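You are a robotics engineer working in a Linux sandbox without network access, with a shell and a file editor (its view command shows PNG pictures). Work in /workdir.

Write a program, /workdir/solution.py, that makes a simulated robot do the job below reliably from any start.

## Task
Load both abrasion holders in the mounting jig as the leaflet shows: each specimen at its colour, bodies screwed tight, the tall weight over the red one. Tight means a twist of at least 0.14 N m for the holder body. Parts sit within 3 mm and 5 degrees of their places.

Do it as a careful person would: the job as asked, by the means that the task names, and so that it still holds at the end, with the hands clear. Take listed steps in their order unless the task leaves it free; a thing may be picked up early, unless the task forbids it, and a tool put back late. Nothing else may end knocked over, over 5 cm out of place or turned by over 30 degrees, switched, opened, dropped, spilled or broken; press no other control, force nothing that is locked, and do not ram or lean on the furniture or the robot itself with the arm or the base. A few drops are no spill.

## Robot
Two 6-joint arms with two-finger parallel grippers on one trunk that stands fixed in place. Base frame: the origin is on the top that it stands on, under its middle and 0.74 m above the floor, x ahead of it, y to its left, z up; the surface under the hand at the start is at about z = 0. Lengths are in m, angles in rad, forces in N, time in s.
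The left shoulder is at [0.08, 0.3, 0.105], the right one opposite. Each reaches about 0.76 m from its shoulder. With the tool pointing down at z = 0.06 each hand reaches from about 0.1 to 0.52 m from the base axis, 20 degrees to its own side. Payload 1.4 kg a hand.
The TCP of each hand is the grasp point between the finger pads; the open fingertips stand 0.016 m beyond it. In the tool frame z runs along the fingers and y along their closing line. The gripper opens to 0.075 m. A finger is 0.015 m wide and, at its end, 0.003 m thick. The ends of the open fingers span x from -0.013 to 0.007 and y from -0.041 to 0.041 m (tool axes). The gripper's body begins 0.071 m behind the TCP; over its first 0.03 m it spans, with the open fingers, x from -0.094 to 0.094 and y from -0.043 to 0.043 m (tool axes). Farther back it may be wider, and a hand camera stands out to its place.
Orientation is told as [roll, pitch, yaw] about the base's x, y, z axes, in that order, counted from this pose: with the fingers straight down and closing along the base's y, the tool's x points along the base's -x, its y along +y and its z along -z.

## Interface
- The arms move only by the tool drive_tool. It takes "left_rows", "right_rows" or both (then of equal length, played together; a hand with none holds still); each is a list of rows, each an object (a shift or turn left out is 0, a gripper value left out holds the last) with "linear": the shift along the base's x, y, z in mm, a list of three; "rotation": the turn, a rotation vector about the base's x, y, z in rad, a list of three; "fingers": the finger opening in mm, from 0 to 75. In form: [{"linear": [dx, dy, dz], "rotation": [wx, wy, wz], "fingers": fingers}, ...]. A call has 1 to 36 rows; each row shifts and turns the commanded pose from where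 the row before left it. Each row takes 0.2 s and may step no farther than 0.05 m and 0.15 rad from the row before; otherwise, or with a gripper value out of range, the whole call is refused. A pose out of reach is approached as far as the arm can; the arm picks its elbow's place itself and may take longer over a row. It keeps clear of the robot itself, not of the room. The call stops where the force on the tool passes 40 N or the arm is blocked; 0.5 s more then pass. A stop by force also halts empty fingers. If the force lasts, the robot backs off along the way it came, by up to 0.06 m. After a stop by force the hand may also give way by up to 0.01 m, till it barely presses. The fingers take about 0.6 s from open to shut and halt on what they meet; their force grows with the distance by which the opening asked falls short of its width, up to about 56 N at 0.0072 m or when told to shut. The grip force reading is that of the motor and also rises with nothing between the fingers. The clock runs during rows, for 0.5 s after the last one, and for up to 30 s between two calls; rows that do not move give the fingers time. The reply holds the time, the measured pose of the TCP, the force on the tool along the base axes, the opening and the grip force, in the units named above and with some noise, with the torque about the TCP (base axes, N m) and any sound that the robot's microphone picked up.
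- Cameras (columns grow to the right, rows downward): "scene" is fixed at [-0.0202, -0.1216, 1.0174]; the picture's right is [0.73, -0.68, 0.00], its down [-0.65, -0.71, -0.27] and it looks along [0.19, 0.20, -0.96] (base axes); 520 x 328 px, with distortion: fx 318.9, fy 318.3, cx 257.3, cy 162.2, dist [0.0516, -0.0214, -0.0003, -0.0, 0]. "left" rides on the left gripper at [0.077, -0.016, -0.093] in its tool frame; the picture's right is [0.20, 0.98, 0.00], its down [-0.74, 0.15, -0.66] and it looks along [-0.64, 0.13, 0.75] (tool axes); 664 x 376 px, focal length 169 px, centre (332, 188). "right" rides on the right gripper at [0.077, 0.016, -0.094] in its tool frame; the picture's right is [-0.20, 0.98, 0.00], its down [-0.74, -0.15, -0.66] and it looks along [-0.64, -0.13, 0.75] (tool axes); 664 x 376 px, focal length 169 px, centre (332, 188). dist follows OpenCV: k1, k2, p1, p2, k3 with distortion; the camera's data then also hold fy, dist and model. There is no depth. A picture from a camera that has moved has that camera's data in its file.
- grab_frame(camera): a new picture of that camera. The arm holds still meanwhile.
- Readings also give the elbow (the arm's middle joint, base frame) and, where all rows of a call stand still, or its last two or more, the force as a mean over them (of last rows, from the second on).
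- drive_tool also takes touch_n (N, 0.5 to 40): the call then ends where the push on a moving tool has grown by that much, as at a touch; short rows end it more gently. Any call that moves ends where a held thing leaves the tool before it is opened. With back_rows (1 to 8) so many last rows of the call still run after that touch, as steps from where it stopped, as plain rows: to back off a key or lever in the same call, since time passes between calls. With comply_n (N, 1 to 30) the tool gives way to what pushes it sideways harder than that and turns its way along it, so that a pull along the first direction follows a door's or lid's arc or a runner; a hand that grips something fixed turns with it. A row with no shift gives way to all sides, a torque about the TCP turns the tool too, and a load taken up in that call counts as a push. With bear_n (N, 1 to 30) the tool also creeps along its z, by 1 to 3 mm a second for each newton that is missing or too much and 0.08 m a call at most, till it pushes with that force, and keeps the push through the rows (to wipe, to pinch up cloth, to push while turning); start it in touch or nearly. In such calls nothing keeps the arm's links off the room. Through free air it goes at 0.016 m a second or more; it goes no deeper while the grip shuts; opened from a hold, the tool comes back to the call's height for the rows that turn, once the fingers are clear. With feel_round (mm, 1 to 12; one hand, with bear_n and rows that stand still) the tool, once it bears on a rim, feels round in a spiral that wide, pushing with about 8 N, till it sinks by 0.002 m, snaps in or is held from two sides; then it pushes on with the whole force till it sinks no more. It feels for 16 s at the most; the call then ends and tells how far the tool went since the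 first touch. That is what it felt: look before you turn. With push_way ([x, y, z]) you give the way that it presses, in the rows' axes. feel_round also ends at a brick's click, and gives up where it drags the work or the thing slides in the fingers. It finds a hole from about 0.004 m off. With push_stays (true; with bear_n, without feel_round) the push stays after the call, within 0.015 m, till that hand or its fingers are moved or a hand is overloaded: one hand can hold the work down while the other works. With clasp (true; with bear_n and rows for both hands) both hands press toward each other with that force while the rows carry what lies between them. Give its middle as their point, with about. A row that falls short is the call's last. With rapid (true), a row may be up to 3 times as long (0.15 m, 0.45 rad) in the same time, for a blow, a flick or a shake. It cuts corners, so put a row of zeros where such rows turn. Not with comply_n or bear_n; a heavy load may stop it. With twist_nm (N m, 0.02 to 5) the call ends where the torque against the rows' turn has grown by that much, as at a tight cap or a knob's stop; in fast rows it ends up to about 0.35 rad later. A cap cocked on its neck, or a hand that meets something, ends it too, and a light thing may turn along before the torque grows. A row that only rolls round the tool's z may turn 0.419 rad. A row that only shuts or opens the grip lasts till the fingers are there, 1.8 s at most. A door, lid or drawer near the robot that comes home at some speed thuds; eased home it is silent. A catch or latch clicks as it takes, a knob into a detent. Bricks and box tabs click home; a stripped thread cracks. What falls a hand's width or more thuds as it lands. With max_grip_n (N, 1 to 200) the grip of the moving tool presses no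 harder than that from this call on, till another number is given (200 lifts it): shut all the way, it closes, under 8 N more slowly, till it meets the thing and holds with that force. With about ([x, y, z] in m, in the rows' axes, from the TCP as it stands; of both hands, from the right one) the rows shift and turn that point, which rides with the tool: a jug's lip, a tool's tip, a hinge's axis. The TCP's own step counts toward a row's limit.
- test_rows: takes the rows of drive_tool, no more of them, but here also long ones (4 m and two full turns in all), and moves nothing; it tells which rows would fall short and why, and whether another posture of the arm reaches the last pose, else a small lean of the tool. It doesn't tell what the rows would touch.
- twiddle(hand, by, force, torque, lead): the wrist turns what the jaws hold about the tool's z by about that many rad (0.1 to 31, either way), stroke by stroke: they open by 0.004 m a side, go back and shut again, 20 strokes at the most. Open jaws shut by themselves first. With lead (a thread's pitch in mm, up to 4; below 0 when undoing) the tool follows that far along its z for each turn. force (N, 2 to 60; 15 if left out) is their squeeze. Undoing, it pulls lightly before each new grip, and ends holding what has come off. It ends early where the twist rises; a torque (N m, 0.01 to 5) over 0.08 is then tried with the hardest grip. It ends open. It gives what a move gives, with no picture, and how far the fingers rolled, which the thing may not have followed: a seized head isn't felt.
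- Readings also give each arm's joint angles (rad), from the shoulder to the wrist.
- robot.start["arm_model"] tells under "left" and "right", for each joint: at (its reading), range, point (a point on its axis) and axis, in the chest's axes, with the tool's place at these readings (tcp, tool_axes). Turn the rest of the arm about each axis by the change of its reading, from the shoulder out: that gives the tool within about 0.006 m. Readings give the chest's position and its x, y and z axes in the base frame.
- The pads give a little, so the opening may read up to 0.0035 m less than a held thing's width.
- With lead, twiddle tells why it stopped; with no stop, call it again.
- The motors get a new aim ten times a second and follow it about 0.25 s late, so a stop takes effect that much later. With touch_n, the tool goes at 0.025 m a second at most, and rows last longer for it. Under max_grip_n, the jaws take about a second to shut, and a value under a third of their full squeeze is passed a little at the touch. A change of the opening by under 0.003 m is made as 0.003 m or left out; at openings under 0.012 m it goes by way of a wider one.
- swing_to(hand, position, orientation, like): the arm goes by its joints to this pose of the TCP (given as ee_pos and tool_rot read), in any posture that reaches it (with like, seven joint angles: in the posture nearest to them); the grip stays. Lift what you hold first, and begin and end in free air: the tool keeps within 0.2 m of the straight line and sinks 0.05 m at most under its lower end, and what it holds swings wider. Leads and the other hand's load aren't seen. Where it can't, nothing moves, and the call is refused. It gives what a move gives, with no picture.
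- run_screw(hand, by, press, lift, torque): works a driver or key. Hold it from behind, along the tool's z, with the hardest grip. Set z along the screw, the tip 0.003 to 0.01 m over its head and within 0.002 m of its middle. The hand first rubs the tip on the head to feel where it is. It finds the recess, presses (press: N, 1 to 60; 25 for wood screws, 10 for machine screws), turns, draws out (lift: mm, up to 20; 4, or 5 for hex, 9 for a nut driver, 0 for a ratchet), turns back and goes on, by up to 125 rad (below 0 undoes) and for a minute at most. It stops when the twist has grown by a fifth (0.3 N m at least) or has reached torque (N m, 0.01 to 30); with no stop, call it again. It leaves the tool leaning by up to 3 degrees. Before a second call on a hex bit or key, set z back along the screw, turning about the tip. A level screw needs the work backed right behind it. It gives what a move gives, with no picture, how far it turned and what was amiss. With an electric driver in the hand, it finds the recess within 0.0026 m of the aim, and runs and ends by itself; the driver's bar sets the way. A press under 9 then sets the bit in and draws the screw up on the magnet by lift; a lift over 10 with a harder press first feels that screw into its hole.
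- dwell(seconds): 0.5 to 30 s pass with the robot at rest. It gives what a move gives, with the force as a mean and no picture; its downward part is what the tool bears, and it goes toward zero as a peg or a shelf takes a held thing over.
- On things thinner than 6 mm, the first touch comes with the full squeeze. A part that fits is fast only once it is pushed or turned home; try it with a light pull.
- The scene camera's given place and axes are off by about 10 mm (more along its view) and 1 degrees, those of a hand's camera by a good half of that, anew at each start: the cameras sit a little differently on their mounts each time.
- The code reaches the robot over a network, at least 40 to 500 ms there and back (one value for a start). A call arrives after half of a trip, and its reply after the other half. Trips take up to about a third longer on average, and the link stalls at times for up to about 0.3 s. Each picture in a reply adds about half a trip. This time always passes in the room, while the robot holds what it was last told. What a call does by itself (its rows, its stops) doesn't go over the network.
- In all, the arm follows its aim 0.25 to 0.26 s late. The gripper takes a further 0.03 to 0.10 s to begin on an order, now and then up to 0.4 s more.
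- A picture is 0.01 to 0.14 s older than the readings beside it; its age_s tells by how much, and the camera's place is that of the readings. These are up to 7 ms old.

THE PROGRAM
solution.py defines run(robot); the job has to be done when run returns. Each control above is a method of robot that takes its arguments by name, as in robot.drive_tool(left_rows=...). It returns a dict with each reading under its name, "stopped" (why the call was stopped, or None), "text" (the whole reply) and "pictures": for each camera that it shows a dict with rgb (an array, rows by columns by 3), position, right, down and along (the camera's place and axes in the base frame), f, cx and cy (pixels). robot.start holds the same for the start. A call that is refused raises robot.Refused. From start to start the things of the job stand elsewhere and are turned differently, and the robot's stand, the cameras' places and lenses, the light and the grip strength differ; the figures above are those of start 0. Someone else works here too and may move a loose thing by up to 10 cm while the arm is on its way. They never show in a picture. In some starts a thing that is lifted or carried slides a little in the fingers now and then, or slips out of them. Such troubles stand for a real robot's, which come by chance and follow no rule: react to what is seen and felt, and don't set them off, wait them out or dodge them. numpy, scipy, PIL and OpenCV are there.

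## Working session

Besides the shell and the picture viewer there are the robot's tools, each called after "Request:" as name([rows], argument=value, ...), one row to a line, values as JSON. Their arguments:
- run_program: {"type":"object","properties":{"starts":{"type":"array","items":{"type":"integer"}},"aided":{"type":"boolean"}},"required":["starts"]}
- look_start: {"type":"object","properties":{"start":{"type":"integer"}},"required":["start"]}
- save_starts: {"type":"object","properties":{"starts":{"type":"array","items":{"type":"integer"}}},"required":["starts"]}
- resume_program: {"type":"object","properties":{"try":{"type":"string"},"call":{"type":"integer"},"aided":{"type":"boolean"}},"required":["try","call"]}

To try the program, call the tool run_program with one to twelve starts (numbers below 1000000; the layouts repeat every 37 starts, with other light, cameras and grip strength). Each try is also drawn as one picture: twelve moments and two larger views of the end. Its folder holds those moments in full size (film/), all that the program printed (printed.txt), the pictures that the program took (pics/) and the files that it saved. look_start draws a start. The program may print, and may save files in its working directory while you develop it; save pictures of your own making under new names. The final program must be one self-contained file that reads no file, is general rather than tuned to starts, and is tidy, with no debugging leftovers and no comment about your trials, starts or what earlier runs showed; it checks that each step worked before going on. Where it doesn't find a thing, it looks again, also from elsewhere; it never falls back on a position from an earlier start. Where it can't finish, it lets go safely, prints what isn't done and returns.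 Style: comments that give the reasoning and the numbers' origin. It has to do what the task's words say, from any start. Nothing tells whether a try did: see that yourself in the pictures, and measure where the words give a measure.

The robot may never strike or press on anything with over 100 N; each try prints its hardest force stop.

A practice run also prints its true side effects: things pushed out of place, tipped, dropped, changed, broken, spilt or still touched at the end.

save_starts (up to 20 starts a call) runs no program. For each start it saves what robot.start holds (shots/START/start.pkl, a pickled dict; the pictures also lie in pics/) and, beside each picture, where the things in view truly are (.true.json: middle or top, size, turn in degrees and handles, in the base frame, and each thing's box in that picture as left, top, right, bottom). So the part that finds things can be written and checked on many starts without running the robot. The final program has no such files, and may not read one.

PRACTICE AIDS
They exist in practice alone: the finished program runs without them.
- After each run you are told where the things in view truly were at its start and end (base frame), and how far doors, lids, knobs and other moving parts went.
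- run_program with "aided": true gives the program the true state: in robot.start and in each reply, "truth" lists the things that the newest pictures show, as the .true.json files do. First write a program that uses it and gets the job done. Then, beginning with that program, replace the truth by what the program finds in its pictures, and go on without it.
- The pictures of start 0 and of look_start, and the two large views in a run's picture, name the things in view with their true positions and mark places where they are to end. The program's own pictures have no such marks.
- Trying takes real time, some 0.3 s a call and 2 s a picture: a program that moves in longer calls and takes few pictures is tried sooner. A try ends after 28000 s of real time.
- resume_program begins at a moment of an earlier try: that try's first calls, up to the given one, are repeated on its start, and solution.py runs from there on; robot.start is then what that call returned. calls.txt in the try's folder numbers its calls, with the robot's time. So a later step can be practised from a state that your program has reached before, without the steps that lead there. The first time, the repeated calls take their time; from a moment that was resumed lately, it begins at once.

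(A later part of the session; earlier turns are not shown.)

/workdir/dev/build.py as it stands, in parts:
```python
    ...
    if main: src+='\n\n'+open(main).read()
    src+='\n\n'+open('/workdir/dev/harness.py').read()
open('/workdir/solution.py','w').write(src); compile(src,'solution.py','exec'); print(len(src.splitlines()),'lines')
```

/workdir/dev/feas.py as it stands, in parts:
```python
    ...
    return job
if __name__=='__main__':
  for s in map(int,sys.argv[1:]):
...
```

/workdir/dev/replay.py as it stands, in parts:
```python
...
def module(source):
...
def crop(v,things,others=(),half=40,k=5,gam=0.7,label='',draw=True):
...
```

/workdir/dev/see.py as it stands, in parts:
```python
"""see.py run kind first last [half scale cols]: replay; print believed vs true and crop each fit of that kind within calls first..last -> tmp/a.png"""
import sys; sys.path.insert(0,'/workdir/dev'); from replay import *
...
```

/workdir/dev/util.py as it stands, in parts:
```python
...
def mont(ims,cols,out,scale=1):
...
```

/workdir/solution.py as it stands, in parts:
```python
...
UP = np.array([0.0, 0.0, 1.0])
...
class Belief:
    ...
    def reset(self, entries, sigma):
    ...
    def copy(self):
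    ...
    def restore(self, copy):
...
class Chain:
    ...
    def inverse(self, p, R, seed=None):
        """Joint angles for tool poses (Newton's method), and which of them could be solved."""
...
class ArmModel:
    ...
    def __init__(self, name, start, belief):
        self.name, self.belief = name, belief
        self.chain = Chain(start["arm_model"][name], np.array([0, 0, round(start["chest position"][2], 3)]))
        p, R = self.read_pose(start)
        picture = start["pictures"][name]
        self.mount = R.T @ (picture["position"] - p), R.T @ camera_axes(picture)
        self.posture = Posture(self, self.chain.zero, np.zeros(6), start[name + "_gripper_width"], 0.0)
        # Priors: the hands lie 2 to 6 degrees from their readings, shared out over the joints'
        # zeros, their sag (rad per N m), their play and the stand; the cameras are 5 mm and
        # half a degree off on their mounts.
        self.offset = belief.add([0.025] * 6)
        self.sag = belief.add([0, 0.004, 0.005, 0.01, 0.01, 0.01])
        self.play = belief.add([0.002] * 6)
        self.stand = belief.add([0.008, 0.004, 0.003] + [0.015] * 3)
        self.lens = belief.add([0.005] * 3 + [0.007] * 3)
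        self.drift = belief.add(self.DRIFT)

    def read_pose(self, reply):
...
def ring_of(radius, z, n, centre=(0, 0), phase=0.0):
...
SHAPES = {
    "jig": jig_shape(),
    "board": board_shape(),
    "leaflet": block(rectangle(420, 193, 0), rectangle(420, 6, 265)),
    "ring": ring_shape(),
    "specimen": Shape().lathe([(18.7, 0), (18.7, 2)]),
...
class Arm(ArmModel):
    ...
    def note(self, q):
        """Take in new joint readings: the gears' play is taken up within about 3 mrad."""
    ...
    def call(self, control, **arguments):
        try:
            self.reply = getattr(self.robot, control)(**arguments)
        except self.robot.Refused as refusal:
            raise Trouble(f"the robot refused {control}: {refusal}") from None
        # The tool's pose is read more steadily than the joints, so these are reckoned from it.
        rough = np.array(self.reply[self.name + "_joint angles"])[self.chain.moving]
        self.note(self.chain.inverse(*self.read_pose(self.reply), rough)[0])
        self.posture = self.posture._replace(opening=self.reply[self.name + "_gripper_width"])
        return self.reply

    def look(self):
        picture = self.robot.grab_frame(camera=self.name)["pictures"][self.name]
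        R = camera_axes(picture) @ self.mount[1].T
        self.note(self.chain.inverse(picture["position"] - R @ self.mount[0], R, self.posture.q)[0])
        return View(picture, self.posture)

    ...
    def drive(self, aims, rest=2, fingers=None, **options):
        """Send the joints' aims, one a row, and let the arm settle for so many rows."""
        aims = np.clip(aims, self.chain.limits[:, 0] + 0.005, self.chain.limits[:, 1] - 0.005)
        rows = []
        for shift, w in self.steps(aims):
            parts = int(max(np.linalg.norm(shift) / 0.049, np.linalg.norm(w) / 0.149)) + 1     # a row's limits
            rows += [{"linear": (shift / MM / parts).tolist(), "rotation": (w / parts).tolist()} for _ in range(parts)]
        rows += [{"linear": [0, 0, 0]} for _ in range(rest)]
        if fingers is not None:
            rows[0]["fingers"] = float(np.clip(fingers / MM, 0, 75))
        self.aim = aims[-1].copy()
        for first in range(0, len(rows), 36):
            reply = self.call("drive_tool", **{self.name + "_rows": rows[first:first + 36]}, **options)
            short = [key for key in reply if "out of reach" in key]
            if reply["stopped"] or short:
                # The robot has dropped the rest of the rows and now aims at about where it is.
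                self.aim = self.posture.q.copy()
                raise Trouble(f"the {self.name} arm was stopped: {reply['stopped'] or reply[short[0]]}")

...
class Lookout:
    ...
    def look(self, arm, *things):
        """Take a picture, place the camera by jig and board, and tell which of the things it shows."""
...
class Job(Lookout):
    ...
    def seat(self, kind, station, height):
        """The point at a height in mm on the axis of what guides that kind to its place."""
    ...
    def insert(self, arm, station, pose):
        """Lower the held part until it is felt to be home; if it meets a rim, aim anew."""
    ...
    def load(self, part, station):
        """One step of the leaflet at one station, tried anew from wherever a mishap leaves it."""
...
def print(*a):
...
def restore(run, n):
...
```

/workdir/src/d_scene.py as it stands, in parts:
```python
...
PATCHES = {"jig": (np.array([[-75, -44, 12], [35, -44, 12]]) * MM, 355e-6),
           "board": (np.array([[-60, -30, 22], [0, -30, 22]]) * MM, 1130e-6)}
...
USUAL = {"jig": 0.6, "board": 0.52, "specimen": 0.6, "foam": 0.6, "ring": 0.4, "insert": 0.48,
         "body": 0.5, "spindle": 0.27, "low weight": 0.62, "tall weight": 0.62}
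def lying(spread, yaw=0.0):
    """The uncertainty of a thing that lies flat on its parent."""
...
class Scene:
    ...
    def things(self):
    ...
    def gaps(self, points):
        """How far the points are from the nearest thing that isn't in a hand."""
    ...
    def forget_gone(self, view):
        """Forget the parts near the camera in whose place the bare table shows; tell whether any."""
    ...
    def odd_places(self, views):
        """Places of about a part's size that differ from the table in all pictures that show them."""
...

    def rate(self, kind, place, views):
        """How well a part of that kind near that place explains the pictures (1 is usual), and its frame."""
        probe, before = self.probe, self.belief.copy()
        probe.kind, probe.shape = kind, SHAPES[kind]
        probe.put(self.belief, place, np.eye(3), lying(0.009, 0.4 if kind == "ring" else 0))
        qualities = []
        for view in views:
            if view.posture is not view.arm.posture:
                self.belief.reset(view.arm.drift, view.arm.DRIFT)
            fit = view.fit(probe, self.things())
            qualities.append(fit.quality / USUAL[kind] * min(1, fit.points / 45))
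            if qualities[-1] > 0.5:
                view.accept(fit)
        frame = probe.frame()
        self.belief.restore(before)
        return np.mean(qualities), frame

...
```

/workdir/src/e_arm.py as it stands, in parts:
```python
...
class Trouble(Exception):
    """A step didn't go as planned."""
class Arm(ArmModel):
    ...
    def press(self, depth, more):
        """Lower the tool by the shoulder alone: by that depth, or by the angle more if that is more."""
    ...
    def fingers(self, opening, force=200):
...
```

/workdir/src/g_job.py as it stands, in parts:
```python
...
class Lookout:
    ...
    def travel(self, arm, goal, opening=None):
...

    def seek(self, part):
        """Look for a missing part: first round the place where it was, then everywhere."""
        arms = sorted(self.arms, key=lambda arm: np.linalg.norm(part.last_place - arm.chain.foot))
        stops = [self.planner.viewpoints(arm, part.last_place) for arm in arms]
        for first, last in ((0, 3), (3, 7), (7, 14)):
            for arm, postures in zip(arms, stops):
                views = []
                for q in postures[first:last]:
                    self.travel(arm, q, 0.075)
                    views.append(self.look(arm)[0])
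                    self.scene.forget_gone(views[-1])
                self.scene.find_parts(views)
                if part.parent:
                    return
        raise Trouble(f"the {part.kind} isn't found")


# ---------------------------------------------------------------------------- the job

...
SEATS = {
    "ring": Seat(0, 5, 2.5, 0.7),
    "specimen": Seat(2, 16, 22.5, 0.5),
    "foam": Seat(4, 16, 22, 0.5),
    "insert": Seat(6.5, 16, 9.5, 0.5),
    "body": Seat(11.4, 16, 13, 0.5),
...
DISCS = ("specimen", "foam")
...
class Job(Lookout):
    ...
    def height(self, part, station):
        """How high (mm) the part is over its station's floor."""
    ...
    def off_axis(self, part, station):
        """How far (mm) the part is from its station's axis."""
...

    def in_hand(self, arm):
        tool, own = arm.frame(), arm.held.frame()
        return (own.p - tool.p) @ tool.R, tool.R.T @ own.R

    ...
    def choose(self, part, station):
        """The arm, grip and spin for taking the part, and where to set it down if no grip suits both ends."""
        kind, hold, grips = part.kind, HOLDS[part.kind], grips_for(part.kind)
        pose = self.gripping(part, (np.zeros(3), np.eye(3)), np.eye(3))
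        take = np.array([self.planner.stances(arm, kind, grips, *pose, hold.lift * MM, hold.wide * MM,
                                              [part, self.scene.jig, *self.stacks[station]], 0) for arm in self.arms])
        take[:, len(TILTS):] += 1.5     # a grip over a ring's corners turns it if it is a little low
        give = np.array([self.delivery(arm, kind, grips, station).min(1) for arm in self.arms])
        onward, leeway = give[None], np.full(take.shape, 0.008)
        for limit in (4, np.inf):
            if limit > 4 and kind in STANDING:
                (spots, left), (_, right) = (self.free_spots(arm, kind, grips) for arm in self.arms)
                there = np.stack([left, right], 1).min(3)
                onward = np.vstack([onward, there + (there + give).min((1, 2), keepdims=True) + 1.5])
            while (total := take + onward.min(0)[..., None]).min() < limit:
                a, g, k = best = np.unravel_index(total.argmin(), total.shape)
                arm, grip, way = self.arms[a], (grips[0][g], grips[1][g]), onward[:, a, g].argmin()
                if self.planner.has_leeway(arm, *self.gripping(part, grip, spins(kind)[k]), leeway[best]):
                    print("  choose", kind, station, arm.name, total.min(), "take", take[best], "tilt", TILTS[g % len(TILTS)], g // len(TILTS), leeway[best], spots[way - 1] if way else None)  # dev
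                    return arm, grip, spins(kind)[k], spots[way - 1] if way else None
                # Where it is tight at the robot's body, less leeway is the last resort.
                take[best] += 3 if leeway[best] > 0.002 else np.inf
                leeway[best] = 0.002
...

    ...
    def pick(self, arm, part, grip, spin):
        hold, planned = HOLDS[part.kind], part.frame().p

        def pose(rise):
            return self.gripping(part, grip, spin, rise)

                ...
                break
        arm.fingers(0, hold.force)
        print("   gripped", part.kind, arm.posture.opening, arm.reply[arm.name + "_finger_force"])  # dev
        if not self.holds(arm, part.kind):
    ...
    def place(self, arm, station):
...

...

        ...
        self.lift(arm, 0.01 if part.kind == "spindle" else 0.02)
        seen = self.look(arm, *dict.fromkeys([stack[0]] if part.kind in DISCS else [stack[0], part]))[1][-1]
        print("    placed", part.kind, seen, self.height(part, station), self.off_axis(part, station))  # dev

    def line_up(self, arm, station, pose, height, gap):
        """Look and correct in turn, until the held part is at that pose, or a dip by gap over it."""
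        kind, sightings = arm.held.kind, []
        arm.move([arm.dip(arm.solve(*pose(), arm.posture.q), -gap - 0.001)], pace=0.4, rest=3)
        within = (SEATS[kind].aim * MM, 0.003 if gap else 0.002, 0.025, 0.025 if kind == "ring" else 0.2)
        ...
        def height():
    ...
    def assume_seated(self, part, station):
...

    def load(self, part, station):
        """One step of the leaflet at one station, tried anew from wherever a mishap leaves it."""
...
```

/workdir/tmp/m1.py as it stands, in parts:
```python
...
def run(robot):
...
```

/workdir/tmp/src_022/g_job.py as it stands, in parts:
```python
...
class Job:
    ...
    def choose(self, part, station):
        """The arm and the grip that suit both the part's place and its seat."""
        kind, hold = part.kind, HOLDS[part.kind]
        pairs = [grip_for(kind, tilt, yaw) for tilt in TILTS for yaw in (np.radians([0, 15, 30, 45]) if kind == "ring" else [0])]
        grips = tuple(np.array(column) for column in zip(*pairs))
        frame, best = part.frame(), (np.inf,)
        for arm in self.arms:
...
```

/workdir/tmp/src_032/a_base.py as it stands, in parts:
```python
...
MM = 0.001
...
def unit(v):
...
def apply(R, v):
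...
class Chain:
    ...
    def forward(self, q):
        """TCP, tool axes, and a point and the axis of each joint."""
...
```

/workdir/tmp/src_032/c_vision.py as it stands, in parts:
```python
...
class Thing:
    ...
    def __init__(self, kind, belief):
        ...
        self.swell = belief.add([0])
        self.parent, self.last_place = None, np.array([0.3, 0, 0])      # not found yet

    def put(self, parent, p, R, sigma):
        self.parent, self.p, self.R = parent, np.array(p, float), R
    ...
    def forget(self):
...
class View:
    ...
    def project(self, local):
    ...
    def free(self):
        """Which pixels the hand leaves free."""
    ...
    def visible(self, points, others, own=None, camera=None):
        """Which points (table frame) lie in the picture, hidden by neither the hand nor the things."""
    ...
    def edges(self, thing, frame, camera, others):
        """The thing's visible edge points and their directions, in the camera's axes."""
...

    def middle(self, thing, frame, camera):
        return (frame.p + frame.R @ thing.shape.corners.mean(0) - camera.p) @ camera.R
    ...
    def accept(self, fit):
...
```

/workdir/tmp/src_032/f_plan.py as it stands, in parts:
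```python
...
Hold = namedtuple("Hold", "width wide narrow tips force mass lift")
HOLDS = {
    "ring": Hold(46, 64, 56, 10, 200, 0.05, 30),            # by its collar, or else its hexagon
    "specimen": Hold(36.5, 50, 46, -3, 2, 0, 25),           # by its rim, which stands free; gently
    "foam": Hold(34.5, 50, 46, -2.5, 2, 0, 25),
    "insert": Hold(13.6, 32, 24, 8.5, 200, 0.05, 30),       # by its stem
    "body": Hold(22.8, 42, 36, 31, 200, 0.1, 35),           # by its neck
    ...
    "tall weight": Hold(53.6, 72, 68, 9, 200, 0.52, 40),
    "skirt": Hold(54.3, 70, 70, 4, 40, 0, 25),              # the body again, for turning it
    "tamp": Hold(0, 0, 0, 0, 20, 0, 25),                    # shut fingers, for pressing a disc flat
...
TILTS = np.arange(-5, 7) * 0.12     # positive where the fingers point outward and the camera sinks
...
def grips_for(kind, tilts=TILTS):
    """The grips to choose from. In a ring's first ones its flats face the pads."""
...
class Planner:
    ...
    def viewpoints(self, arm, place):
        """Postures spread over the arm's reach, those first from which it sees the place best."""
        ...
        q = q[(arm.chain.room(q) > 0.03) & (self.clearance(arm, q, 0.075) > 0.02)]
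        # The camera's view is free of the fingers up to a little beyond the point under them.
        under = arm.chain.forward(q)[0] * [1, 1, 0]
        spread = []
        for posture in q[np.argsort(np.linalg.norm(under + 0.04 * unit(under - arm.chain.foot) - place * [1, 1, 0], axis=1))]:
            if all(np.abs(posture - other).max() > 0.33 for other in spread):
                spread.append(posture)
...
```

View /workdir/runs/034_start11/film.png

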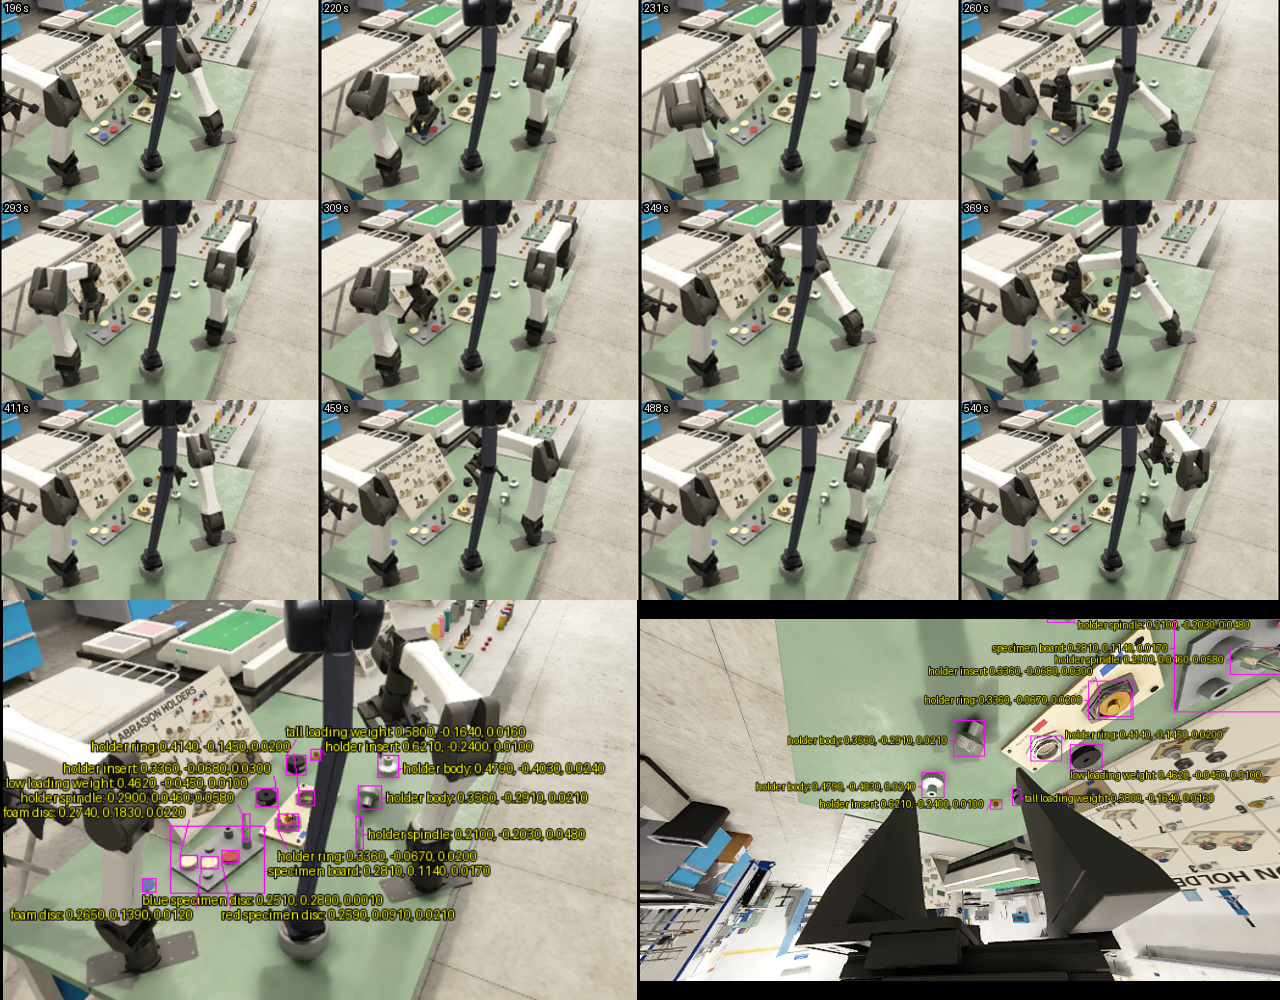

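```bash
cd /workdir && python - <<'E'
p='src/c_vision.py'; s=open(p).read()
s=s.replace('''        self.parent, self.last_place = None, np.array([0.3, 0, 0])      # not found yet
''','''        self.parent, self.last_place = None, np.array([0.3, 0, 0])      # not found yet
        self.taken_from = None
''')
s=s.replace('''    def middle(self, thing, frame, camera):''','''    def blank(self, things):
        """Wipe out the edges of known things, so that they can't pass for those of another."""
        camera = self.camera()
        self.ways(0)
        self.layers = {0: self.layers[0]}
        for thing in things:
            points, ways = self.edges(thing, thing.frame(self.posture), camera, things)
            ends = self.project(np.stack([points - 0.004 * ways, points + 0.004 * ways], 1))
            cv2.polylines(self.layers[0], ends.round().astype(np.int32), False, (0, 0), 2)

    def middle(self, thing, frame, camera):''')
open(p,'w').write(s)
p='src/d_scene.py'; s=open(p).read()
a=s.index('    def rate(self'); 
s=s[:a]+'''    def rate(self, kind, p, R, sigma, views):
        """How well a part of that kind near that pose explains the pictures (1 is usual), and its frame."""
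        probe, before = self.probe, self.belief.copy()
        probe.kind, probe.shape = kind, SHAPES[kind]
        probe.put(self.belief, p, R, sigma)
        showing = [v for v in views if v.visible(ring_of(0.025, 0.02, 8) + p, self.things()).sum() >= 6]
        qualities = []
        for view in sorted(showing, key=lambda view: np.linalg.norm(view.camera().p - p))[:3]:
            if view.posture is not view.arm.posture:
                self.belief.reset(view.arm.drift, view.arm.DRIFT)
            fit = view.fit(probe, self.things())
            qualities.append(fit.quality / USUAL[kind] * min(1, fit.points / 45))
            if qualities[-1] > 0.5:
                view.accept(fit)
            elif max(qualities) < 0.3:
                break
        frame = probe.frame()
        self.belief.restore(before)
        return np.mean(qualities or 0), frame

    def find_parts(self, views):
        """Look for the loose parts that are still missing; each place goes to the kind that fits best."""
        finds, kinds = [], dict.fromkeys(part.kind for part in self.loose if not part.parent)
        for place in self.odd_places(views) if kinds else ():
            rated = {kind: self.rate(kind, place, np.eye(3), lying(0.009, 0.4 * (kind == "ring")), views) for kind in kinds}
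            kind = max(rated, key=lambda k: rated[k][0])
            finds.append((rated[kind][0], kind, rated[kind][1]))
        for rating, kind, frame in sorted(finds, key=lambda find: -find[0]):
            missing = [part for part in self.loose if part.kind == kind and not part.parent]
            apart = all(np.linalg.norm(part.frame().p - frame.p) > 0.035 for part in self.loose if part.parent)
            if rating > 0.5: print("   find", kind, round(rating, 2), frame.p.round(3), bool(missing and apart))  # dev
            if rating > 0.65 and missing and apart:
                missing[0].put(self.belief, frame.p, frame.R, lying(0.004, 0.25 if kind == "ring" else 0))

    def landing(self, places):
        """These places, raised onto whatever is there."""
        columns = places[:, None] * [1, 1, 0] + np.outer(np.arange(0, 0.05, 0.001), UP)
        filled = self.gaps(columns.reshape(-1, 3)).reshape(len(places), -1) < 0.0005
        return (columns * np.dstack([np.ones(filled.shape)] * 2 + [filled])).max(1)

    def find_fallen(self, part, views, seat, detour):
        """Look for a part that has slipped out: in its old place, in its seat and along its way."""
        for view in views:
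            view.blank(self.things())
        ends = np.array([part.taken_from, part.last_place]) * [1, 1, 0]
        grid = np.mgrid[0:0.75:0.03, -0.75:0.75:0.03, 0:1].reshape(3, -1).T
        grid = grid[np.linalg.norm(grid[:, None] - ends, axis=2).sum(1) < np.linalg.norm(ends[1] - ends[0]) + detour]
        yaw, finds = 0.4 * (part.kind == "ring"), []
        for place in (part.taken_from, seat, *self.landing(np.vstack([grid, self.odd_places(views)]))):
            for lean, rise in ((0, 0), (0.25, 0.004)):
                rating, frame = self.rate(part.kind, place + rise * UP, np.eye(3), [0.011, 0.011, 0.001 + rise, lean, lean, yaw], views)
                finds.append((rating - 0.5 * lean, lean, frame))
        finds.sort(key=lambda find: -find[0])  # dev
        for f in finds[:5]: print("   fallen", part.kind, f[0], f[1], f[2].p, np.degrees(np.arccos(f[2].R[2, 2])))  # dev
        rating, lean, frame = max(finds, key=lambda find: find[0])
        if rating > 0.6:
            part.put(self.belief, frame.p, frame.R, [0.003, 0.003, 0.001 + 0.008 * lean, 0.2 * lean, 0.2 * lean, yaw / 2])
'''
open(p,'w').write(s)
E
cat > dev/fallen.py <<'E'
"""Offline test of find_fallen on run 034."""
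import sys,time; sys.path.insert(0,'/workdir/dev'); from replay import *
import subprocess; subprocess.run('python dev/build.py tmp/m1.py',shell=True)
G=module('/workdir/solution.py'); G.print=print
st,log=load('034_start11')
job=G.restore('034_start11',379); S=job.scene; B=job.belief
# rebuild the views of the last part
views=[]
for i,(n,k,r) in enumerate(log):
    if i<313-131 or isinstance(r,str): continue
    if n=='drive_tool':
        arm=job.arms['right_rows' in k]
        rough=np.array(r[arm.name+'_joint angles'])[arm.chain.moving]; arm.note(arm.chain.inverse(*arm.read_pose(r),rough)[0]); arm.posture=arm.posture._replace(opening=r[arm.name+'_gripper_width'])
    if n=='grab_frame':
        arm=job.arms[k['camera']=='right']; arm.robot=types.SimpleNamespace(grab_frame=lambda camera:fat(r)); views.append(job.look(arm)[0]); views[-1].truth=r['truth']
TRUE={S.specimens[0]:([.251,.28,0],[.223,.149,.02]),S.specimens[1]:([.259,.091,.02],[.256,.098,.02]),S.foams[1]:([.265,.139,.01],[.306,.131,.02]),
      S.loose[2]:([.336,-.068,.02],[.551,-.093,0]),S.spindles[0]:([.29,.046,.01],[.29,.046,.01]),S.spindles[1]:([.21,-.203,0],[.34,.078,.01])}
S.foams[0].put(S.board,[-.06,.03,.02],np.eye(3),G.lying(.001)); S.loose[4].parent=None
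for t,(p,o) in TRUE.items(): t.put(B,p,np.eye(3),G.lying(.002))
def near(p,arm): return sorted([v for v in views if v.arm is arm],key=lambda v:np.linalg.norm(v.camera().p-p))[:3]
if __name__=='__main__':
  for t,(p,o) in TRUE.items():
    t.parent=None; t.last_place=np.array(p)*[1,1,0]+[.01,-.005,0]; t.taken_from=np.array(o); t0=time.time()
    arm=job.arms[p[1]<0]; vs=near(p,arm)
    for v in vs: v.layers={}
    print(t.kind,'true',p,[round(np.linalg.norm(v.camera().p-p),2) for v in vs])
    S.find_fallen(t,vs,job.seat('ring',0,6),0.12); print('  %.0fs'%(time.time()-t0))
    t.put(B,p,np.eye(3),G.lying(.002))
E
python dev/fallen.py 2>&1 | grep -v ' fit '
```

```text
2113 lines
specimen true [0.251, 0.28, 0] [np.float64(0.25), np.float64(0.27), np.float64(0.27)]
   fallen specimen 0.7938205366786097 0.25 [ 0.379 -0.378 -0.005] 40.04655389523408
   fallen specimen 0.6957744639102604 0.25 [0.474 0.372 0.005] 59.41355900042287
   fallen specimen 0.6210377446820989 0.25 [ 0.153 -0.42   0.016] 22.16788874809669
   fallen specimen 0.5226652159966094 0.25 [ 0.162 -0.307  0.012] 29.397703918145297
   fallen specimen 0.5065067073878589 0 [ 0.348 -0.286  0.   ] 0.0
  2s
specimen true [0.259, 0.091, 0.02] [np.float64(0.2), np.float64(0.2), np.float64(0.21)]
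   fallen specimen 0.8863073347128871 0.25 [ 0.378 -0.383 -0.003] 37.18692528952766
   fallen specimen 0.5959027012318598 0.25 [ 0.019 -0.395  0.004] 21.099955653957345
   fallen specimen 0.5206293550604512 0 [ 0.348 -0.289 -0.   ] 0.0
   fallen specimen 0.4796480604767225 0.25 [ 0.146 -0.519  0.015] 21.158297258272924
   fallen specimen 0.47723132035404664 0 [ 0.38  -0.388  0.   ] 0.0
  2s
foam true [0.265, 0.139, 0.01] [np.float64(0.21), np.float64(0.21), np.float64(0.21)]
   fallen foam 0.6068063812147667 0.25 [0.474 0.368 0.002] 58.97553289344258
   fallen foam 0.5707280191187012 0.25 [ 0.375 -0.385 -0.002] 35.720456770395835
   fallen foam 0.5002316522287198 0 [ 0.348 -0.285  0.   ] 0.0
   fallen foam 0.4668873051898494 0 [ 0.552 -0.148  0.   ] 0.0
   fallen foam 0.4611789050411386 0 [ 0.376 -0.388  0.   ] 0.0
  2s
insert true [0.336, -0.068, 0.02] [np.float64(0.22), np.float64(0.23), np.float64(0.28)]
   fallen insert 0.9617798566847848 0.25 [ 0.738 -0.556  0.003] 18.986769184206107
   fallen insert 0.7489333463516463 0.25 [-0.014  0.321  0.006] 24.92370797026677
   fallen insert 0.6956448321003942 0.25 [0.056 0.191 0.001] 38.15501243466536
   fallen insert 0.5794271385270673 0.25 [ 0.534 -0.172  0.007] 39.26706456669443
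   fallen insert 0.5729804590031359 0.25 [ 0.375 -0.092  0.019] 46.84385707870126
  22s
spindle true [0.29, 0.046, 0.01] [np.float64(0.22), np.float64(0.22), np.float64(0.23)]
   fallen spindle 1.497588520004966 0 [ 0.2   -0.209 -0.001] 0.0
   fallen spindle 0.7555689334326434 0.25 [ 0.    -0.392  0.001] 65.74949997637312
   fallen spindle 0.6918797197940064 0 [0.284 0.043 0.002] 0.0
   fallen spindle 0.6880829560981935 0.25 [ 0.004 -0.371  0.008] 66.5976130239365
   fallen spindle 0.6621064198893998 0.25 [ 0.334 -0.278 -0.002] 60.14247311577622
  7s
spindle true [0.21, -0.203, 0] [np.float64(0.23), np.float64(0.23), np.float64(0.25)]
   fallen spindle 0.8515025539993947 0.25 [ 0.366 -0.3    0.002] 31.071641661938592
   fallen spindle 0.7855372242466377 0.25 [ 0.145  0.483 -0.   ] 60.83255040827446
   fallen spindle 0.7667021620297023 0.25 [ 0.767 -0.578  0.012] 17.489868777771317
   fallen spindle 0.7641902739841422 0.25 [0.314 0.109 0.023] 24.3986367340735
   fallen spindle 0.7290985941540349 0 [0.282 0.046 0.008] 0.0
  45s
```

```bash
cd /workdir && cat > tmp/t1.py <<'E'
import sys; sys.path.insert(0,'/workdir/dev'); from fallen import *
ims=[]
for t,(p,o) in TRUE.items():
    t.parent=None; arm=job.arms[p[1]<0]; vs=near(p,arm)
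    for v in vs: v.layers={}; v.blank(S.things())
    t.put(B,p,np.eye(3),[.011,.011,.001,0,0,0])
    out=[]
    for v in vs:
        B.reset(v.arm.drift,v.arm.DRIFT); f=v.fit(t,S.things()); out.append((round(f.quality/G.USUAL[t.kind],2),f.points,round(f.shift,1)))
    print(t.kind,out)
    v=vs[0]; ims.append(crop(v,[t],S.things(),35,3))
    im=v.image; v.image=np.dstack([np.linalg.norm(v.layers[0],axis=2)*255]*3); ims.append(crop(v,[t],S.things(),35,3,draw=False)); v.image=im
    t.put(B,p,np.eye(3),G.lying(.002))
mont(ims,6,'tmp/a.png',1.0)
E
python tmp/t1.py | grep -v ' fit '
```

```text
2113 lines
specimen [(0.0, 0, 0.0), (0.0, 0, 0.0), (0.0, 0, 0.0)]
specimen [(0.0, 0, 0.0), (0.0, 0, 0.0), (0.0, 0, 0.0)]
foam [(0.0, 0, 0.0), (0.0, 0, 0.0), (0.0, 0, 0.0)]
insert [(np.float64(0.5), 36, np.float64(1.3)), (np.float64(0.45), 75, np.float64(2.0)), (np.float64(0.13), 91, np.float64(3.3))]
spindle [(np.float64(0.62), 114, np.float64(1.2)), (np.float64(1.15), 90, np.float64(1.3)), (np.float64(0.94), 105, np.float64(1.1))]
spindle [(0.0, 0, 0.0), (0.0, 0, 0.0), (0.0, 0, 0.0)]
```

View /workdir/tmp/a.png

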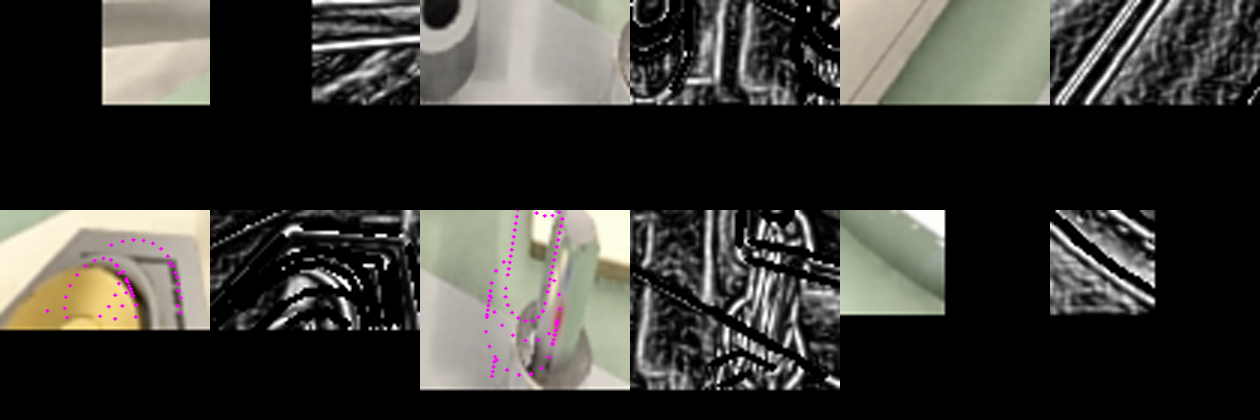

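```bash
cd /workdir && python - <<'E'
p='dev/fallen.py'; s=open(p).read()
s=s.replace("def near(p,arm): return sorted([v for v in views if v.arm is arm],key=lambda v:np.linalg.norm(v.camera().p-p))[:3]",
"def near(p,arm):\n    g=2 if p[1]<-.15 else 0 if p[1]<0 else 1; a=job.arms.index(arm); return views[6*g+3*a:6*g+3*a+3]")
s=s.replace("    t.put(B,p,np.eye(3),G.lying(.002))\n","    t.put(B,*OWN[t],G.lying(.002))\n")
s=s.replace("for t,(p,o) in TRUE.items(): t.put(B,p,np.eye(3),G.lying(.002))","""OFF=S.stacks0=None
jf=job.stacks[0][0].frame().p-[.336,-.067,.012]; print('belief offset',jf); OWN={}
for t,(p,o) in TRUE.items(): OWN[t]=(p+jf*[1,1,0],np.eye(3)); t.put(B,*OWN[t],G.lying(.002)); TRUE[t]=(OWN[t][0],o+jf*[1,1,0])""")
s=s.replace("[round(np.linalg.norm(v.camera().p-p),2) for v in vs]","np.array([np.linalg.norm(v.camera().p-p) for v in vs])")
open(p,'w').write(s)
p='src/d_scene.py'; s=open(p).read()
s=s.replace("        return np.mean(qualities or 0), frame","        return sum(qualities) / max(len(qualities), least), frame")
s=s.replace("def rate(self, kind, p, R, sigma, views):","def rate(self, kind, p, R, sigma, views, least=1):")
s=s.replace("lean, lean, yaw], views)","lean, lean, yaw],\n                                          [v for v in views if np.linalg.norm(v.camera().p - place) < 0.4], 2)")
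s=s.replace('f[0], f[1], f[2].p, np.degrees(np.arccos(f[2].R[2, 2])))','round(f[0], 2), f[1], f[2].p, round(np.degrees(np.arccos(f[2].R[2, 2]))))')
open(p,'w').write(s)
E
python dev/fallen.py 2>&1 | grep -v ' fit '
```

```text
2114 lines
belief offset [-0.009  0.     0.   ]
Traceback (most recent call last):
  File "/workdir/dev/fallen.py", line 27, in <module>
    arm=job.arms[p[1]<0]; vs=near(p,arm)
        ~~~~~~~~^^^^^^^^
TypeError: list indices must be integers or slices, not numpy.bool
```

```bash
cd /workdir && sed -i 's/job.arms\[p\[1\]<0\]/job.arms[int(p[1]<0)]/' dev/fallen.py tmp/t1.py && python dev/fallen.py 2>&1 | grep -v ' fit '; sed -i 's/t.put(B,p,np.eye(3),G.lying(.002))/t.put(B,*OWN[t],G.lying(.002))/' tmp/t1.py; python tmp/t1.py | grep -v ' fit '
```

```text
2114 lines
belief offset [-0.009  0.     0.   ]
specimen true [0.242 0.28  0.   ] [0.321 0.309 0.275]
   fallen specimen 1.28 0 [ 0.243  0.279 -0.   ] 0
   fallen specimen 1.28 0 [ 0.241  0.28  -0.   ] 0
   fallen specimen 1.28 0 [ 0.241  0.28  -0.   ] 0
   fallen specimen 1.28 0 [ 0.241  0.281 -0.   ] 0
   fallen specimen 1.28 0 [ 0.241  0.279 -0.   ] 0
  8s
specimen true [0.25  0.091 0.02 ] [0.329 0.341 0.198]
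   fallen specimen 1.14 0 [0.25  0.091 0.02 ] 0
   fallen specimen 1.05 0.25 [0.252 0.09  0.016] 1
   fallen specimen 1.04 0.25 [0.249 0.09  0.016] 2
   fallen specimen 1.02 0.25 [0.249 0.091 0.02 ] 2
   fallen specimen 1.02 0.25 [0.251 0.09  0.016] 2
  2s
foam true [0.256 0.139 0.01 ] [0.324 0.329 0.209]
   fallen foam 1.14 0 [0.251 0.142 0.019] 0
   fallen foam 1.14 0 [0.251 0.143 0.021] 0
   fallen foam 1.11 0 [0.251 0.143 0.023] 0
   fallen foam 1.05 0 [0.254 0.138 0.008] 0
   fallen foam 1.04 0.25 [0.256 0.138 0.009] 1
  3s
insert true [ 0.327 -0.068  0.02 ] [0.274 0.283 0.323]
   fallen insert 0.59 0.25 [ 0.453 -0.008  0.035] 31
   fallen insert 0.55 0.25 [ 0.263 -0.121  0.021] 67
   fallen insert 0.55 0.25 [ 0.323 -0.174  0.005] 66
   fallen insert 0.54 0 [ 0.338 -0.288 -0.   ] 0
   fallen insert 0.54 0.25 [ 0.468 -0.059  0.038] 34
  11s
spindle true [0.281 0.046 0.01 ] [0.37  0.383 0.221]
   fallen spindle 0.43 0 [0.281 0.046 0.01 ] 0
   fallen spindle 0.37 0 [0.27  0.06  0.008] 0
   fallen spindle 0.37 0 [0.3   0.06  0.008] 0
   fallen spindle 0.36 0 [0.361 0.117 0.008] 0
   fallen spindle 0.35 0 [0.27  0.03  0.008] 0
  8s
spindle true [ 0.201 -0.203  0.   ] [0.292 0.301 0.303]
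   fallen spindle 1.55 0 [ 0.2   -0.202  0.   ] 0
   fallen spindle 1.55 0 [ 0.2   -0.201  0.   ] 0
   fallen spindle 1.54 0 [ 0.201 -0.202  0.   ] 0
   fallen spindle 1.54 0 [ 0.201 -0.203  0.   ] 0
   fallen spindle 1.54 0 [ 0.201 -0.203  0.   ] 0
  33s
2114 lines
belief offset [-0.009  0.     0.   ]
specimen [(np.float64(1.28), 57, np.float64(0.1)), (np.float64(1.29), 58, np.float64(0.2)), (0.0, 0, 0.0)]
specimen [(np.float64(1.13), 56, np.float64(0.6)), (np.float64(1.16), 56, np.float64(0.5)), (0.0, 0, 0.0)]
foam [(np.float64(1.18), 55, np.float64(0.8)), (np.float64(1.09), 56, np.float64(0.3)), (0.0, 0, 0.0)]
insert [(np.float64(0.12), 67, np.float64(2.1)), (np.float64(0.23), 64, np.float64(1.1)), (0.0, 0, 0.0)]
spindle [(np.float64(0.43), 108, np.float64(0.5)), (np.float64(0.42), 111, np.float64(0.1)), (np.float64(1.16), 92, np.float64(0.8))]
spindle [(np.float64(1.53), 113, np.float64(1.4)), (np.float64(1.55), 120, np.float64(1.0)), (0.0, 0, 0.0)]
```

View /workdir/tmp/a.png

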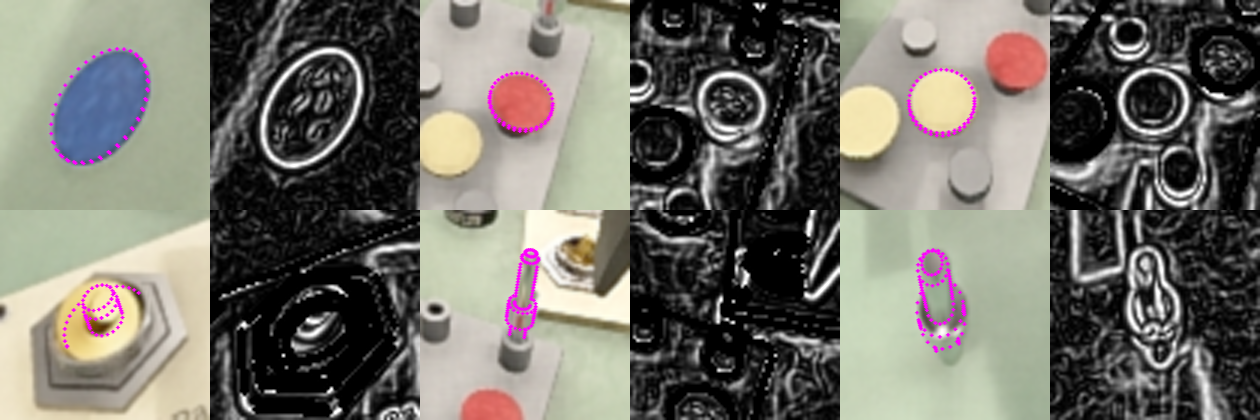

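```bash
cd /workdir && python - <<'E'
p='src/c_vision.py'; s=open(p).read()
a=s.index('    def blank(self'); b=s.index('    def middle(self')
open('tmp/blank.txt','w').write(s[a:b]); s=s[:a]+s[b:]
open(p,'w').write(s)
p='src/d_scene.py'; s=open(p).read()
a=s.index('    def landing(self')
s=s[:a]+'''    def landing(self, places):
        """These places, raised onto whatever is there."""
        heights = np.arange(0, 0.05, 0.001)
        columns = places[:, None] * [1, 1, 0] + np.outer(heights, UP)
        filled = self.gaps(columns.reshape(-1, 3)).reshape(len(places), -1) < 0.0005
        return np.c_[places[:, :2], (filled * heights).max(1)]

    def find_fallen(self, part, views, seats, detour, enough):
        """Look for a part that has slipped out, level or leaning: in these seats, and along its way."""
        ends = np.array([part.taken_from, part.last_place]) * [1, 1, 0]
        grid = np.mgrid[0:0.75:0.03, -0.75:0.75:0.03, 0:1].reshape(3, -1).T
        grid = grid[np.linalg.norm(grid[:, None] - ends, axis=2).sum(1) < np.linalg.norm(ends[1] - ends[0]) + detour]
        others = np.array([thing.frame().p for thing in self.things() if thing.kind not in (*PATCHES, "leaflet")])
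        yaw, finds = 0.4 * (part.kind == "ring"), []
        for i, place in enumerate([*seats, *self.landing(np.vstack([grid, self.odd_places(views)]))]):
            spread = 0.003 if i < len(seats) else 0.011
            near = [view for view in views if np.linalg.norm(view.camera().p - place) < 0.4]
            for lean, rise in ((0, 0), (0.25, 0.005)):
                rating, frame = self.rate(part.kind, place + rise * UP, np.eye(3), [spread, spread, 0.001 + rise, lean, lean, yaw], near, 2)
                # Out of its seats, it neither floats, nor is it one of the parts that are known.
                rests = -0.003 < (frame.p - self.landing(frame.p[None]))[0, 2] < 0.003 + 3 * rise
                if frame.R[2, 2] > 0.75 and (i < len(seats) or rests and np.linalg.norm((others - frame.p)[:, :2], axis=1).min() > 0.015):
                    finds.append((rating - 0.4 * lean, lean, frame))
        finds.sort(key=lambda find: -find[0])  # dev
        for k, f in enumerate(finds[:40]):  # dev
            if f[0] > 0.45 and all(np.linalg.norm(f[2].p - g[2].p) > 0.01 for g in finds[:k]): print("   fallen", part.kind, round(f[0], 2), f[1], f[2].p, round(np.degrees(np.arccos(f[2].R[2, 2]))))  # dev
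        rating, lean, frame = max(finds, key=lambda find: find[0])
        if rating > enough:
            part.put(self.belief, frame.p, frame.R, [0.003, 0.003, 0.001 + 0.008 * lean, 0.2 * lean, 0.2 * lean, yaw / 2])
'''
open(p,'w').write(s)
p='dev/fallen.py'; s=open(p).read()
s=s.replace("S.find_fallen(t,vs,job.seat('ring',0,6),0.12)","t.last_place=t.last_place if len(sys.argv)<2 else job.seat('ring',0,0); S.find_fallen(t,vs,[t.taken_from]+[job.seat('ring',0,6)]*(t.kind=='insert'),0.12,0.8)")
s=s.replace("    arm=job.arms[int(p[1]<0)]; vs=near(p,arm)","    vs=near(p,job.arms[0])+near(p,job.arms[1])")
open(p,'w').write(s)
E
python dev/fallen.py 1 2>&1 | grep -v ' fit '
```

```text
2109 lines
belief offset [-0.009  0.     0.   ]
specimen true [0.242 0.28  0.   ] [0.321 0.309 0.275 0.404 0.579 0.493]
   fallen specimen 1.28 0 [ 0.241  0.28  -0.   ] 0
   fallen specimen 0.48 0 [ 0.27  -0.06   0.011] 0
   fallen specimen 0.46 0 [0.18 0.12 0.  ] 0
  18s
specimen true [0.25  0.091 0.02 ] [0.329 0.341 0.198 0.249 0.423 0.32 ]
   fallen specimen 1.14 0 [0.249 0.093 0.019] 0
   fallen specimen 0.48 0 [ 0.27  -0.06   0.011] 0
  14s
foam true [0.256 0.139 0.01 ] [0.324 0.329 0.209 0.289 0.466 0.364]
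   fallen foam 1.06 0 [0.254 0.137 0.008] 0
   fallen foam 0.49 0 [ 0.27  -0.06   0.011] 0
   fallen foam 0.47 0 [ 0.24 -0.09  0.  ] 0
  15s
insert true [ 0.327 -0.068  0.02 ] [0.276 0.304 0.453 0.274 0.283 0.323]
   fallen insert 0.71 0.25 [ 0.326 -0.065  0.022] 31
   fallen insert 0.63 0.25 [ 0.517 -0.179  0.003] 37
   fallen insert 0.56 0 [ 0.555 -0.168  0.001] 0
   fallen insert 0.54 0 [ 0.338 -0.288 -0.   ] 0
   fallen insert 0.51 0.25 [ 0.46  -0.122  0.001] 41
   fallen insert 0.46 0 [ 0.42  -0.15   0.027] 0
  21s
spindle true [0.281 0.046 0.01 ] [0.37  0.383 0.221 0.241 0.412 0.289]
   fallen spindle 0.97 0 [0.281 0.046 0.01 ] 0
   fallen spindle 0.62 0.25 [ 0.233 -0.069  0.001] 17
   fallen spindle 0.54 0 [0.289 0.035 0.008] 0
   fallen spindle 0.48 0 [ 0.282 -0.025  0.   ] 0
  32s
spindle true [ 0.201 -0.203  0.   ] [0.333 0.381 0.514 0.292 0.301 0.303]
   fallen spindle 1.52 0 [ 0.201 -0.203  0.   ] 0
   fallen spindle 0.61 0 [ 0.275 -0.024  0.   ] 0
   fallen spindle 0.6 0 [ 0.234 -0.071  0.002] 0
   fallen spindle 0.49 0.25 [0.31  0.023 0.007] 22
   fallen spindle 0.45 0 [ 0.348 -0.003 -0.   ] 0
  30s
```

```bash
cd /workdir && grep -h placed runs/032*/out.txt runs/024*/out.txt | sed 's/ weight//' | awk '{print $2,$3}' | sort | uniq -c | tr '\n' ';'
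```

```text
     20 body True;     20 foam True;      5 insert False;     15 insert True;      9 low True;     21 ring True;     20 specimen True;      1 spindle False;     18 spindle True;      1 tall False;      8 tall True;
```

```bash
cd /workdir && python - <<'E'
p='src/c_vision.py'; s=open(p).read()
s=s.replace("        self.taken_from = None\n","        self.rack = None        # once it has been reached for: what it stood on, and where\n")
open(p,'w').write(s)
p='src/d_scene.py'; s=open(p).read()
s=s.replace('''        """Look for a part that has slipped out, level or leaning: in these seats, and along its way."""
        ends = np.array([part.taken_from, part.last_place]) * [1, 1, 0]
''','''        """Look for a part that has slipped out, level or leaning: where it stood, along its way and in these seats."""
        rack = part.rack[0].frame()
        seats = [rack.p + rack.R @ part.rack[1], *seats]
        ends = np.array([seats[0], part.last_place]) * [1, 1, 0]
''')
s=s.replace("rating, lean, frame = max(finds, key=lambda find: find[0])","rating, lean, frame = max(finds, key=lambda find: find[0], default=(0, 0, None))")
open(p,'w').write(s)
p='src/f_plan.py'; s=open(p).read()
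s=s.replace('''    "skirt": Hold(''','''    "pinch": Hold(36, 50, 46, 5, 2, 0, 25),                 # a fallen disc; the last mm are felt for
    "skirt": Hold(''')
s=s.replace('''        # The camera's view is free of the fingers up to a little beyond the point under them.
        under = arm.chain.forward(q)[0] * [1, 1, 0]
        spread = []
        for posture in q[np.argsort(np.linalg.norm(under + 0.04 * unit(under - arm.chain.foot) - place * [1, 1, 0], axis=1))]:
''','''        p, R, _, _ = arm.chain.forward(q)
        local = apply(np.swapaxes(R @ arm.mount[1], 1, 2), place - p - R @ arm.mount[0])
        # The fingers leave the picture free from 42 degrees over its middle to about 10 under it.
        amiss = (np.abs(local[:, :2] / local[:, 2:].clip(0.01) - [0, -0.35]) - [1.2, 0.55]).clip(0, 2).sum(1)
        spread = []
        for posture in q[np.argsort(np.linalg.norm(local, axis=1) + 0.5 * amiss)]:
''')
open(p,'w').write(s)
p='src/g_job.py'; s=open(p).read()
a=s.index('    def seek(self'); b=s.index('# ---------------------------------------------------------------------------- the job')
s=s[:a]+'''    def seek(self, part, seats=()):
        """Look for a missing part: first round the place where it was, then everywhere."""
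        arms = sorted(self.arms, key=lambda arm: np.linalg.norm(part.last_place - arm.chain.foot))
        stops, views = [self.planner.viewpoints(arm, part.last_place) for arm in arms], []
        # Right finds mostly rate over 0.9 and wrong ones under 0.65; what lies between has to wait.
        for first, last, detour, enough in ((0, 3, 0.12, 0.8), (3, 7, 0.25, 0.7), (7, 14, 0.4, 0.6)):
            for arm, postures in zip(arms, stops):
                for q in postures[first:last]:
                    self.travel(arm, q, 0.075)
                    views.append(self.look(arm)[0])
                    self.scene.forget_gone(views[-1])
                self.scene.find_parts(views)
                if part.rack and not part.parent:
                    self.scene.find_fallen(part, views, seats, detour, enough)
                if part.parent:
                    return
        raise Trouble(f"the {part.kind} isn't found")


'''+s[b:]
s=s.replace('''    def in_hand(self, arm):''','''    def lies_flat(self, part):
        """Whether it is a disc that has fallen lower than the pedestals, so that its rim isn't free."""
        return part.kind in DISCS and part.frame().p[2] < 0.017

    def in_hand(self, arm):''')
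s=s.replace('''        kind, hold, grips = part.kind, HOLDS[part.kind], grips_for(part.kind)
''','''        kind, hold = part.kind, HOLDS[part.kind]
        grips = grips_for("pinch", TILTS[np.abs(TILTS) < 0.2]) if self.lies_flat(part) else grips_for(kind)
        handled = [part, *(self.stacks[station] if self.off_axis(part, station) < 10 else ())]
''')
s=s.replace('''*pose, hold.lift * MM, hold.wide * MM,
                                              [part, self.scene.jig, *self.stacks[station]], 0) for arm in self.arms])''','''*pose, hold.lift * MM, hold.wide * MM, handled, 0)
                         for arm in self.arms])''')
s=s.replace('''        hold, planned = HOLDS[part.kind], part.frame().p
''','''        hold, planned, flat = HOLDS[part.kind], part.frame().p, self.lies_flat(part)
        part.rack = part.parent, part.p
''')
s=s.replace('''        arm.fingers(0, hold.force)
        print("   gripped"''','''        if flat:    # 4 mm more than the fingertips have to go, so that they rest on the ground
            arm.press(0.009, 0)
        arm.fingers(0, hold.force)
        print("   gripped"''')
s=s.replace('''        seen = self.look(arm, *dict.fromkeys([stack[0]] if part.kind in DISCS else [stack[0], part]))[1][-1]
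        print("    placed", part.kind, seen, self.height(part, station), self.off_axis(part, station))  # dev
''','''        seen = self.look(arm, *dict.fromkeys([stack[0]] if part.kind in DISCS else [stack[0], part]))[1][-1]
        print("    placed", part.kind, seen, self.height(part, station), self.off_axis(part, station))  # dev
        # Little shows of what lies in the ring: the insert has been felt home, and the discs will be.
        if not seen and part.kind not in (*DISCS, "insert"):
            stack.pop().forget()
            raise Trouble(f"the {part.kind} isn't seen in its place")
''')
s=s.replace('''    def load(self, part, station):''','''    def regain(self, part, station):
        """Find a lost part again. One that has fallen into its seat is left there."""
        seat = SEATS[part.kind]
        home = self.seat(part.kind, station, seat.home)
        if part.kind not in DISCS:
            self.seek(part, [home])
            if (self.off_axis(part, station) < 2.5 and self.height(part, station) < seat.release + 1
                    and part.frame().R[2, 2] > np.cos(0.12)):
                self.assume_seated(part, station)
            return
        if np.linalg.norm((part.last_place - home)[:2]) < 0.03:
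            self.assume_seated(part, station)
            if self.shows_in_ring(part, station):
                return
            self.stacks[station].pop().forget()
        self.seek(part)

    def load(self, part, station):''')
open(p,'w').write(s)
E
grep -n "def tamp" -A48 src/g_job.py | sed -n '1,30p' >/dev/null
```

```text
(no output)
```

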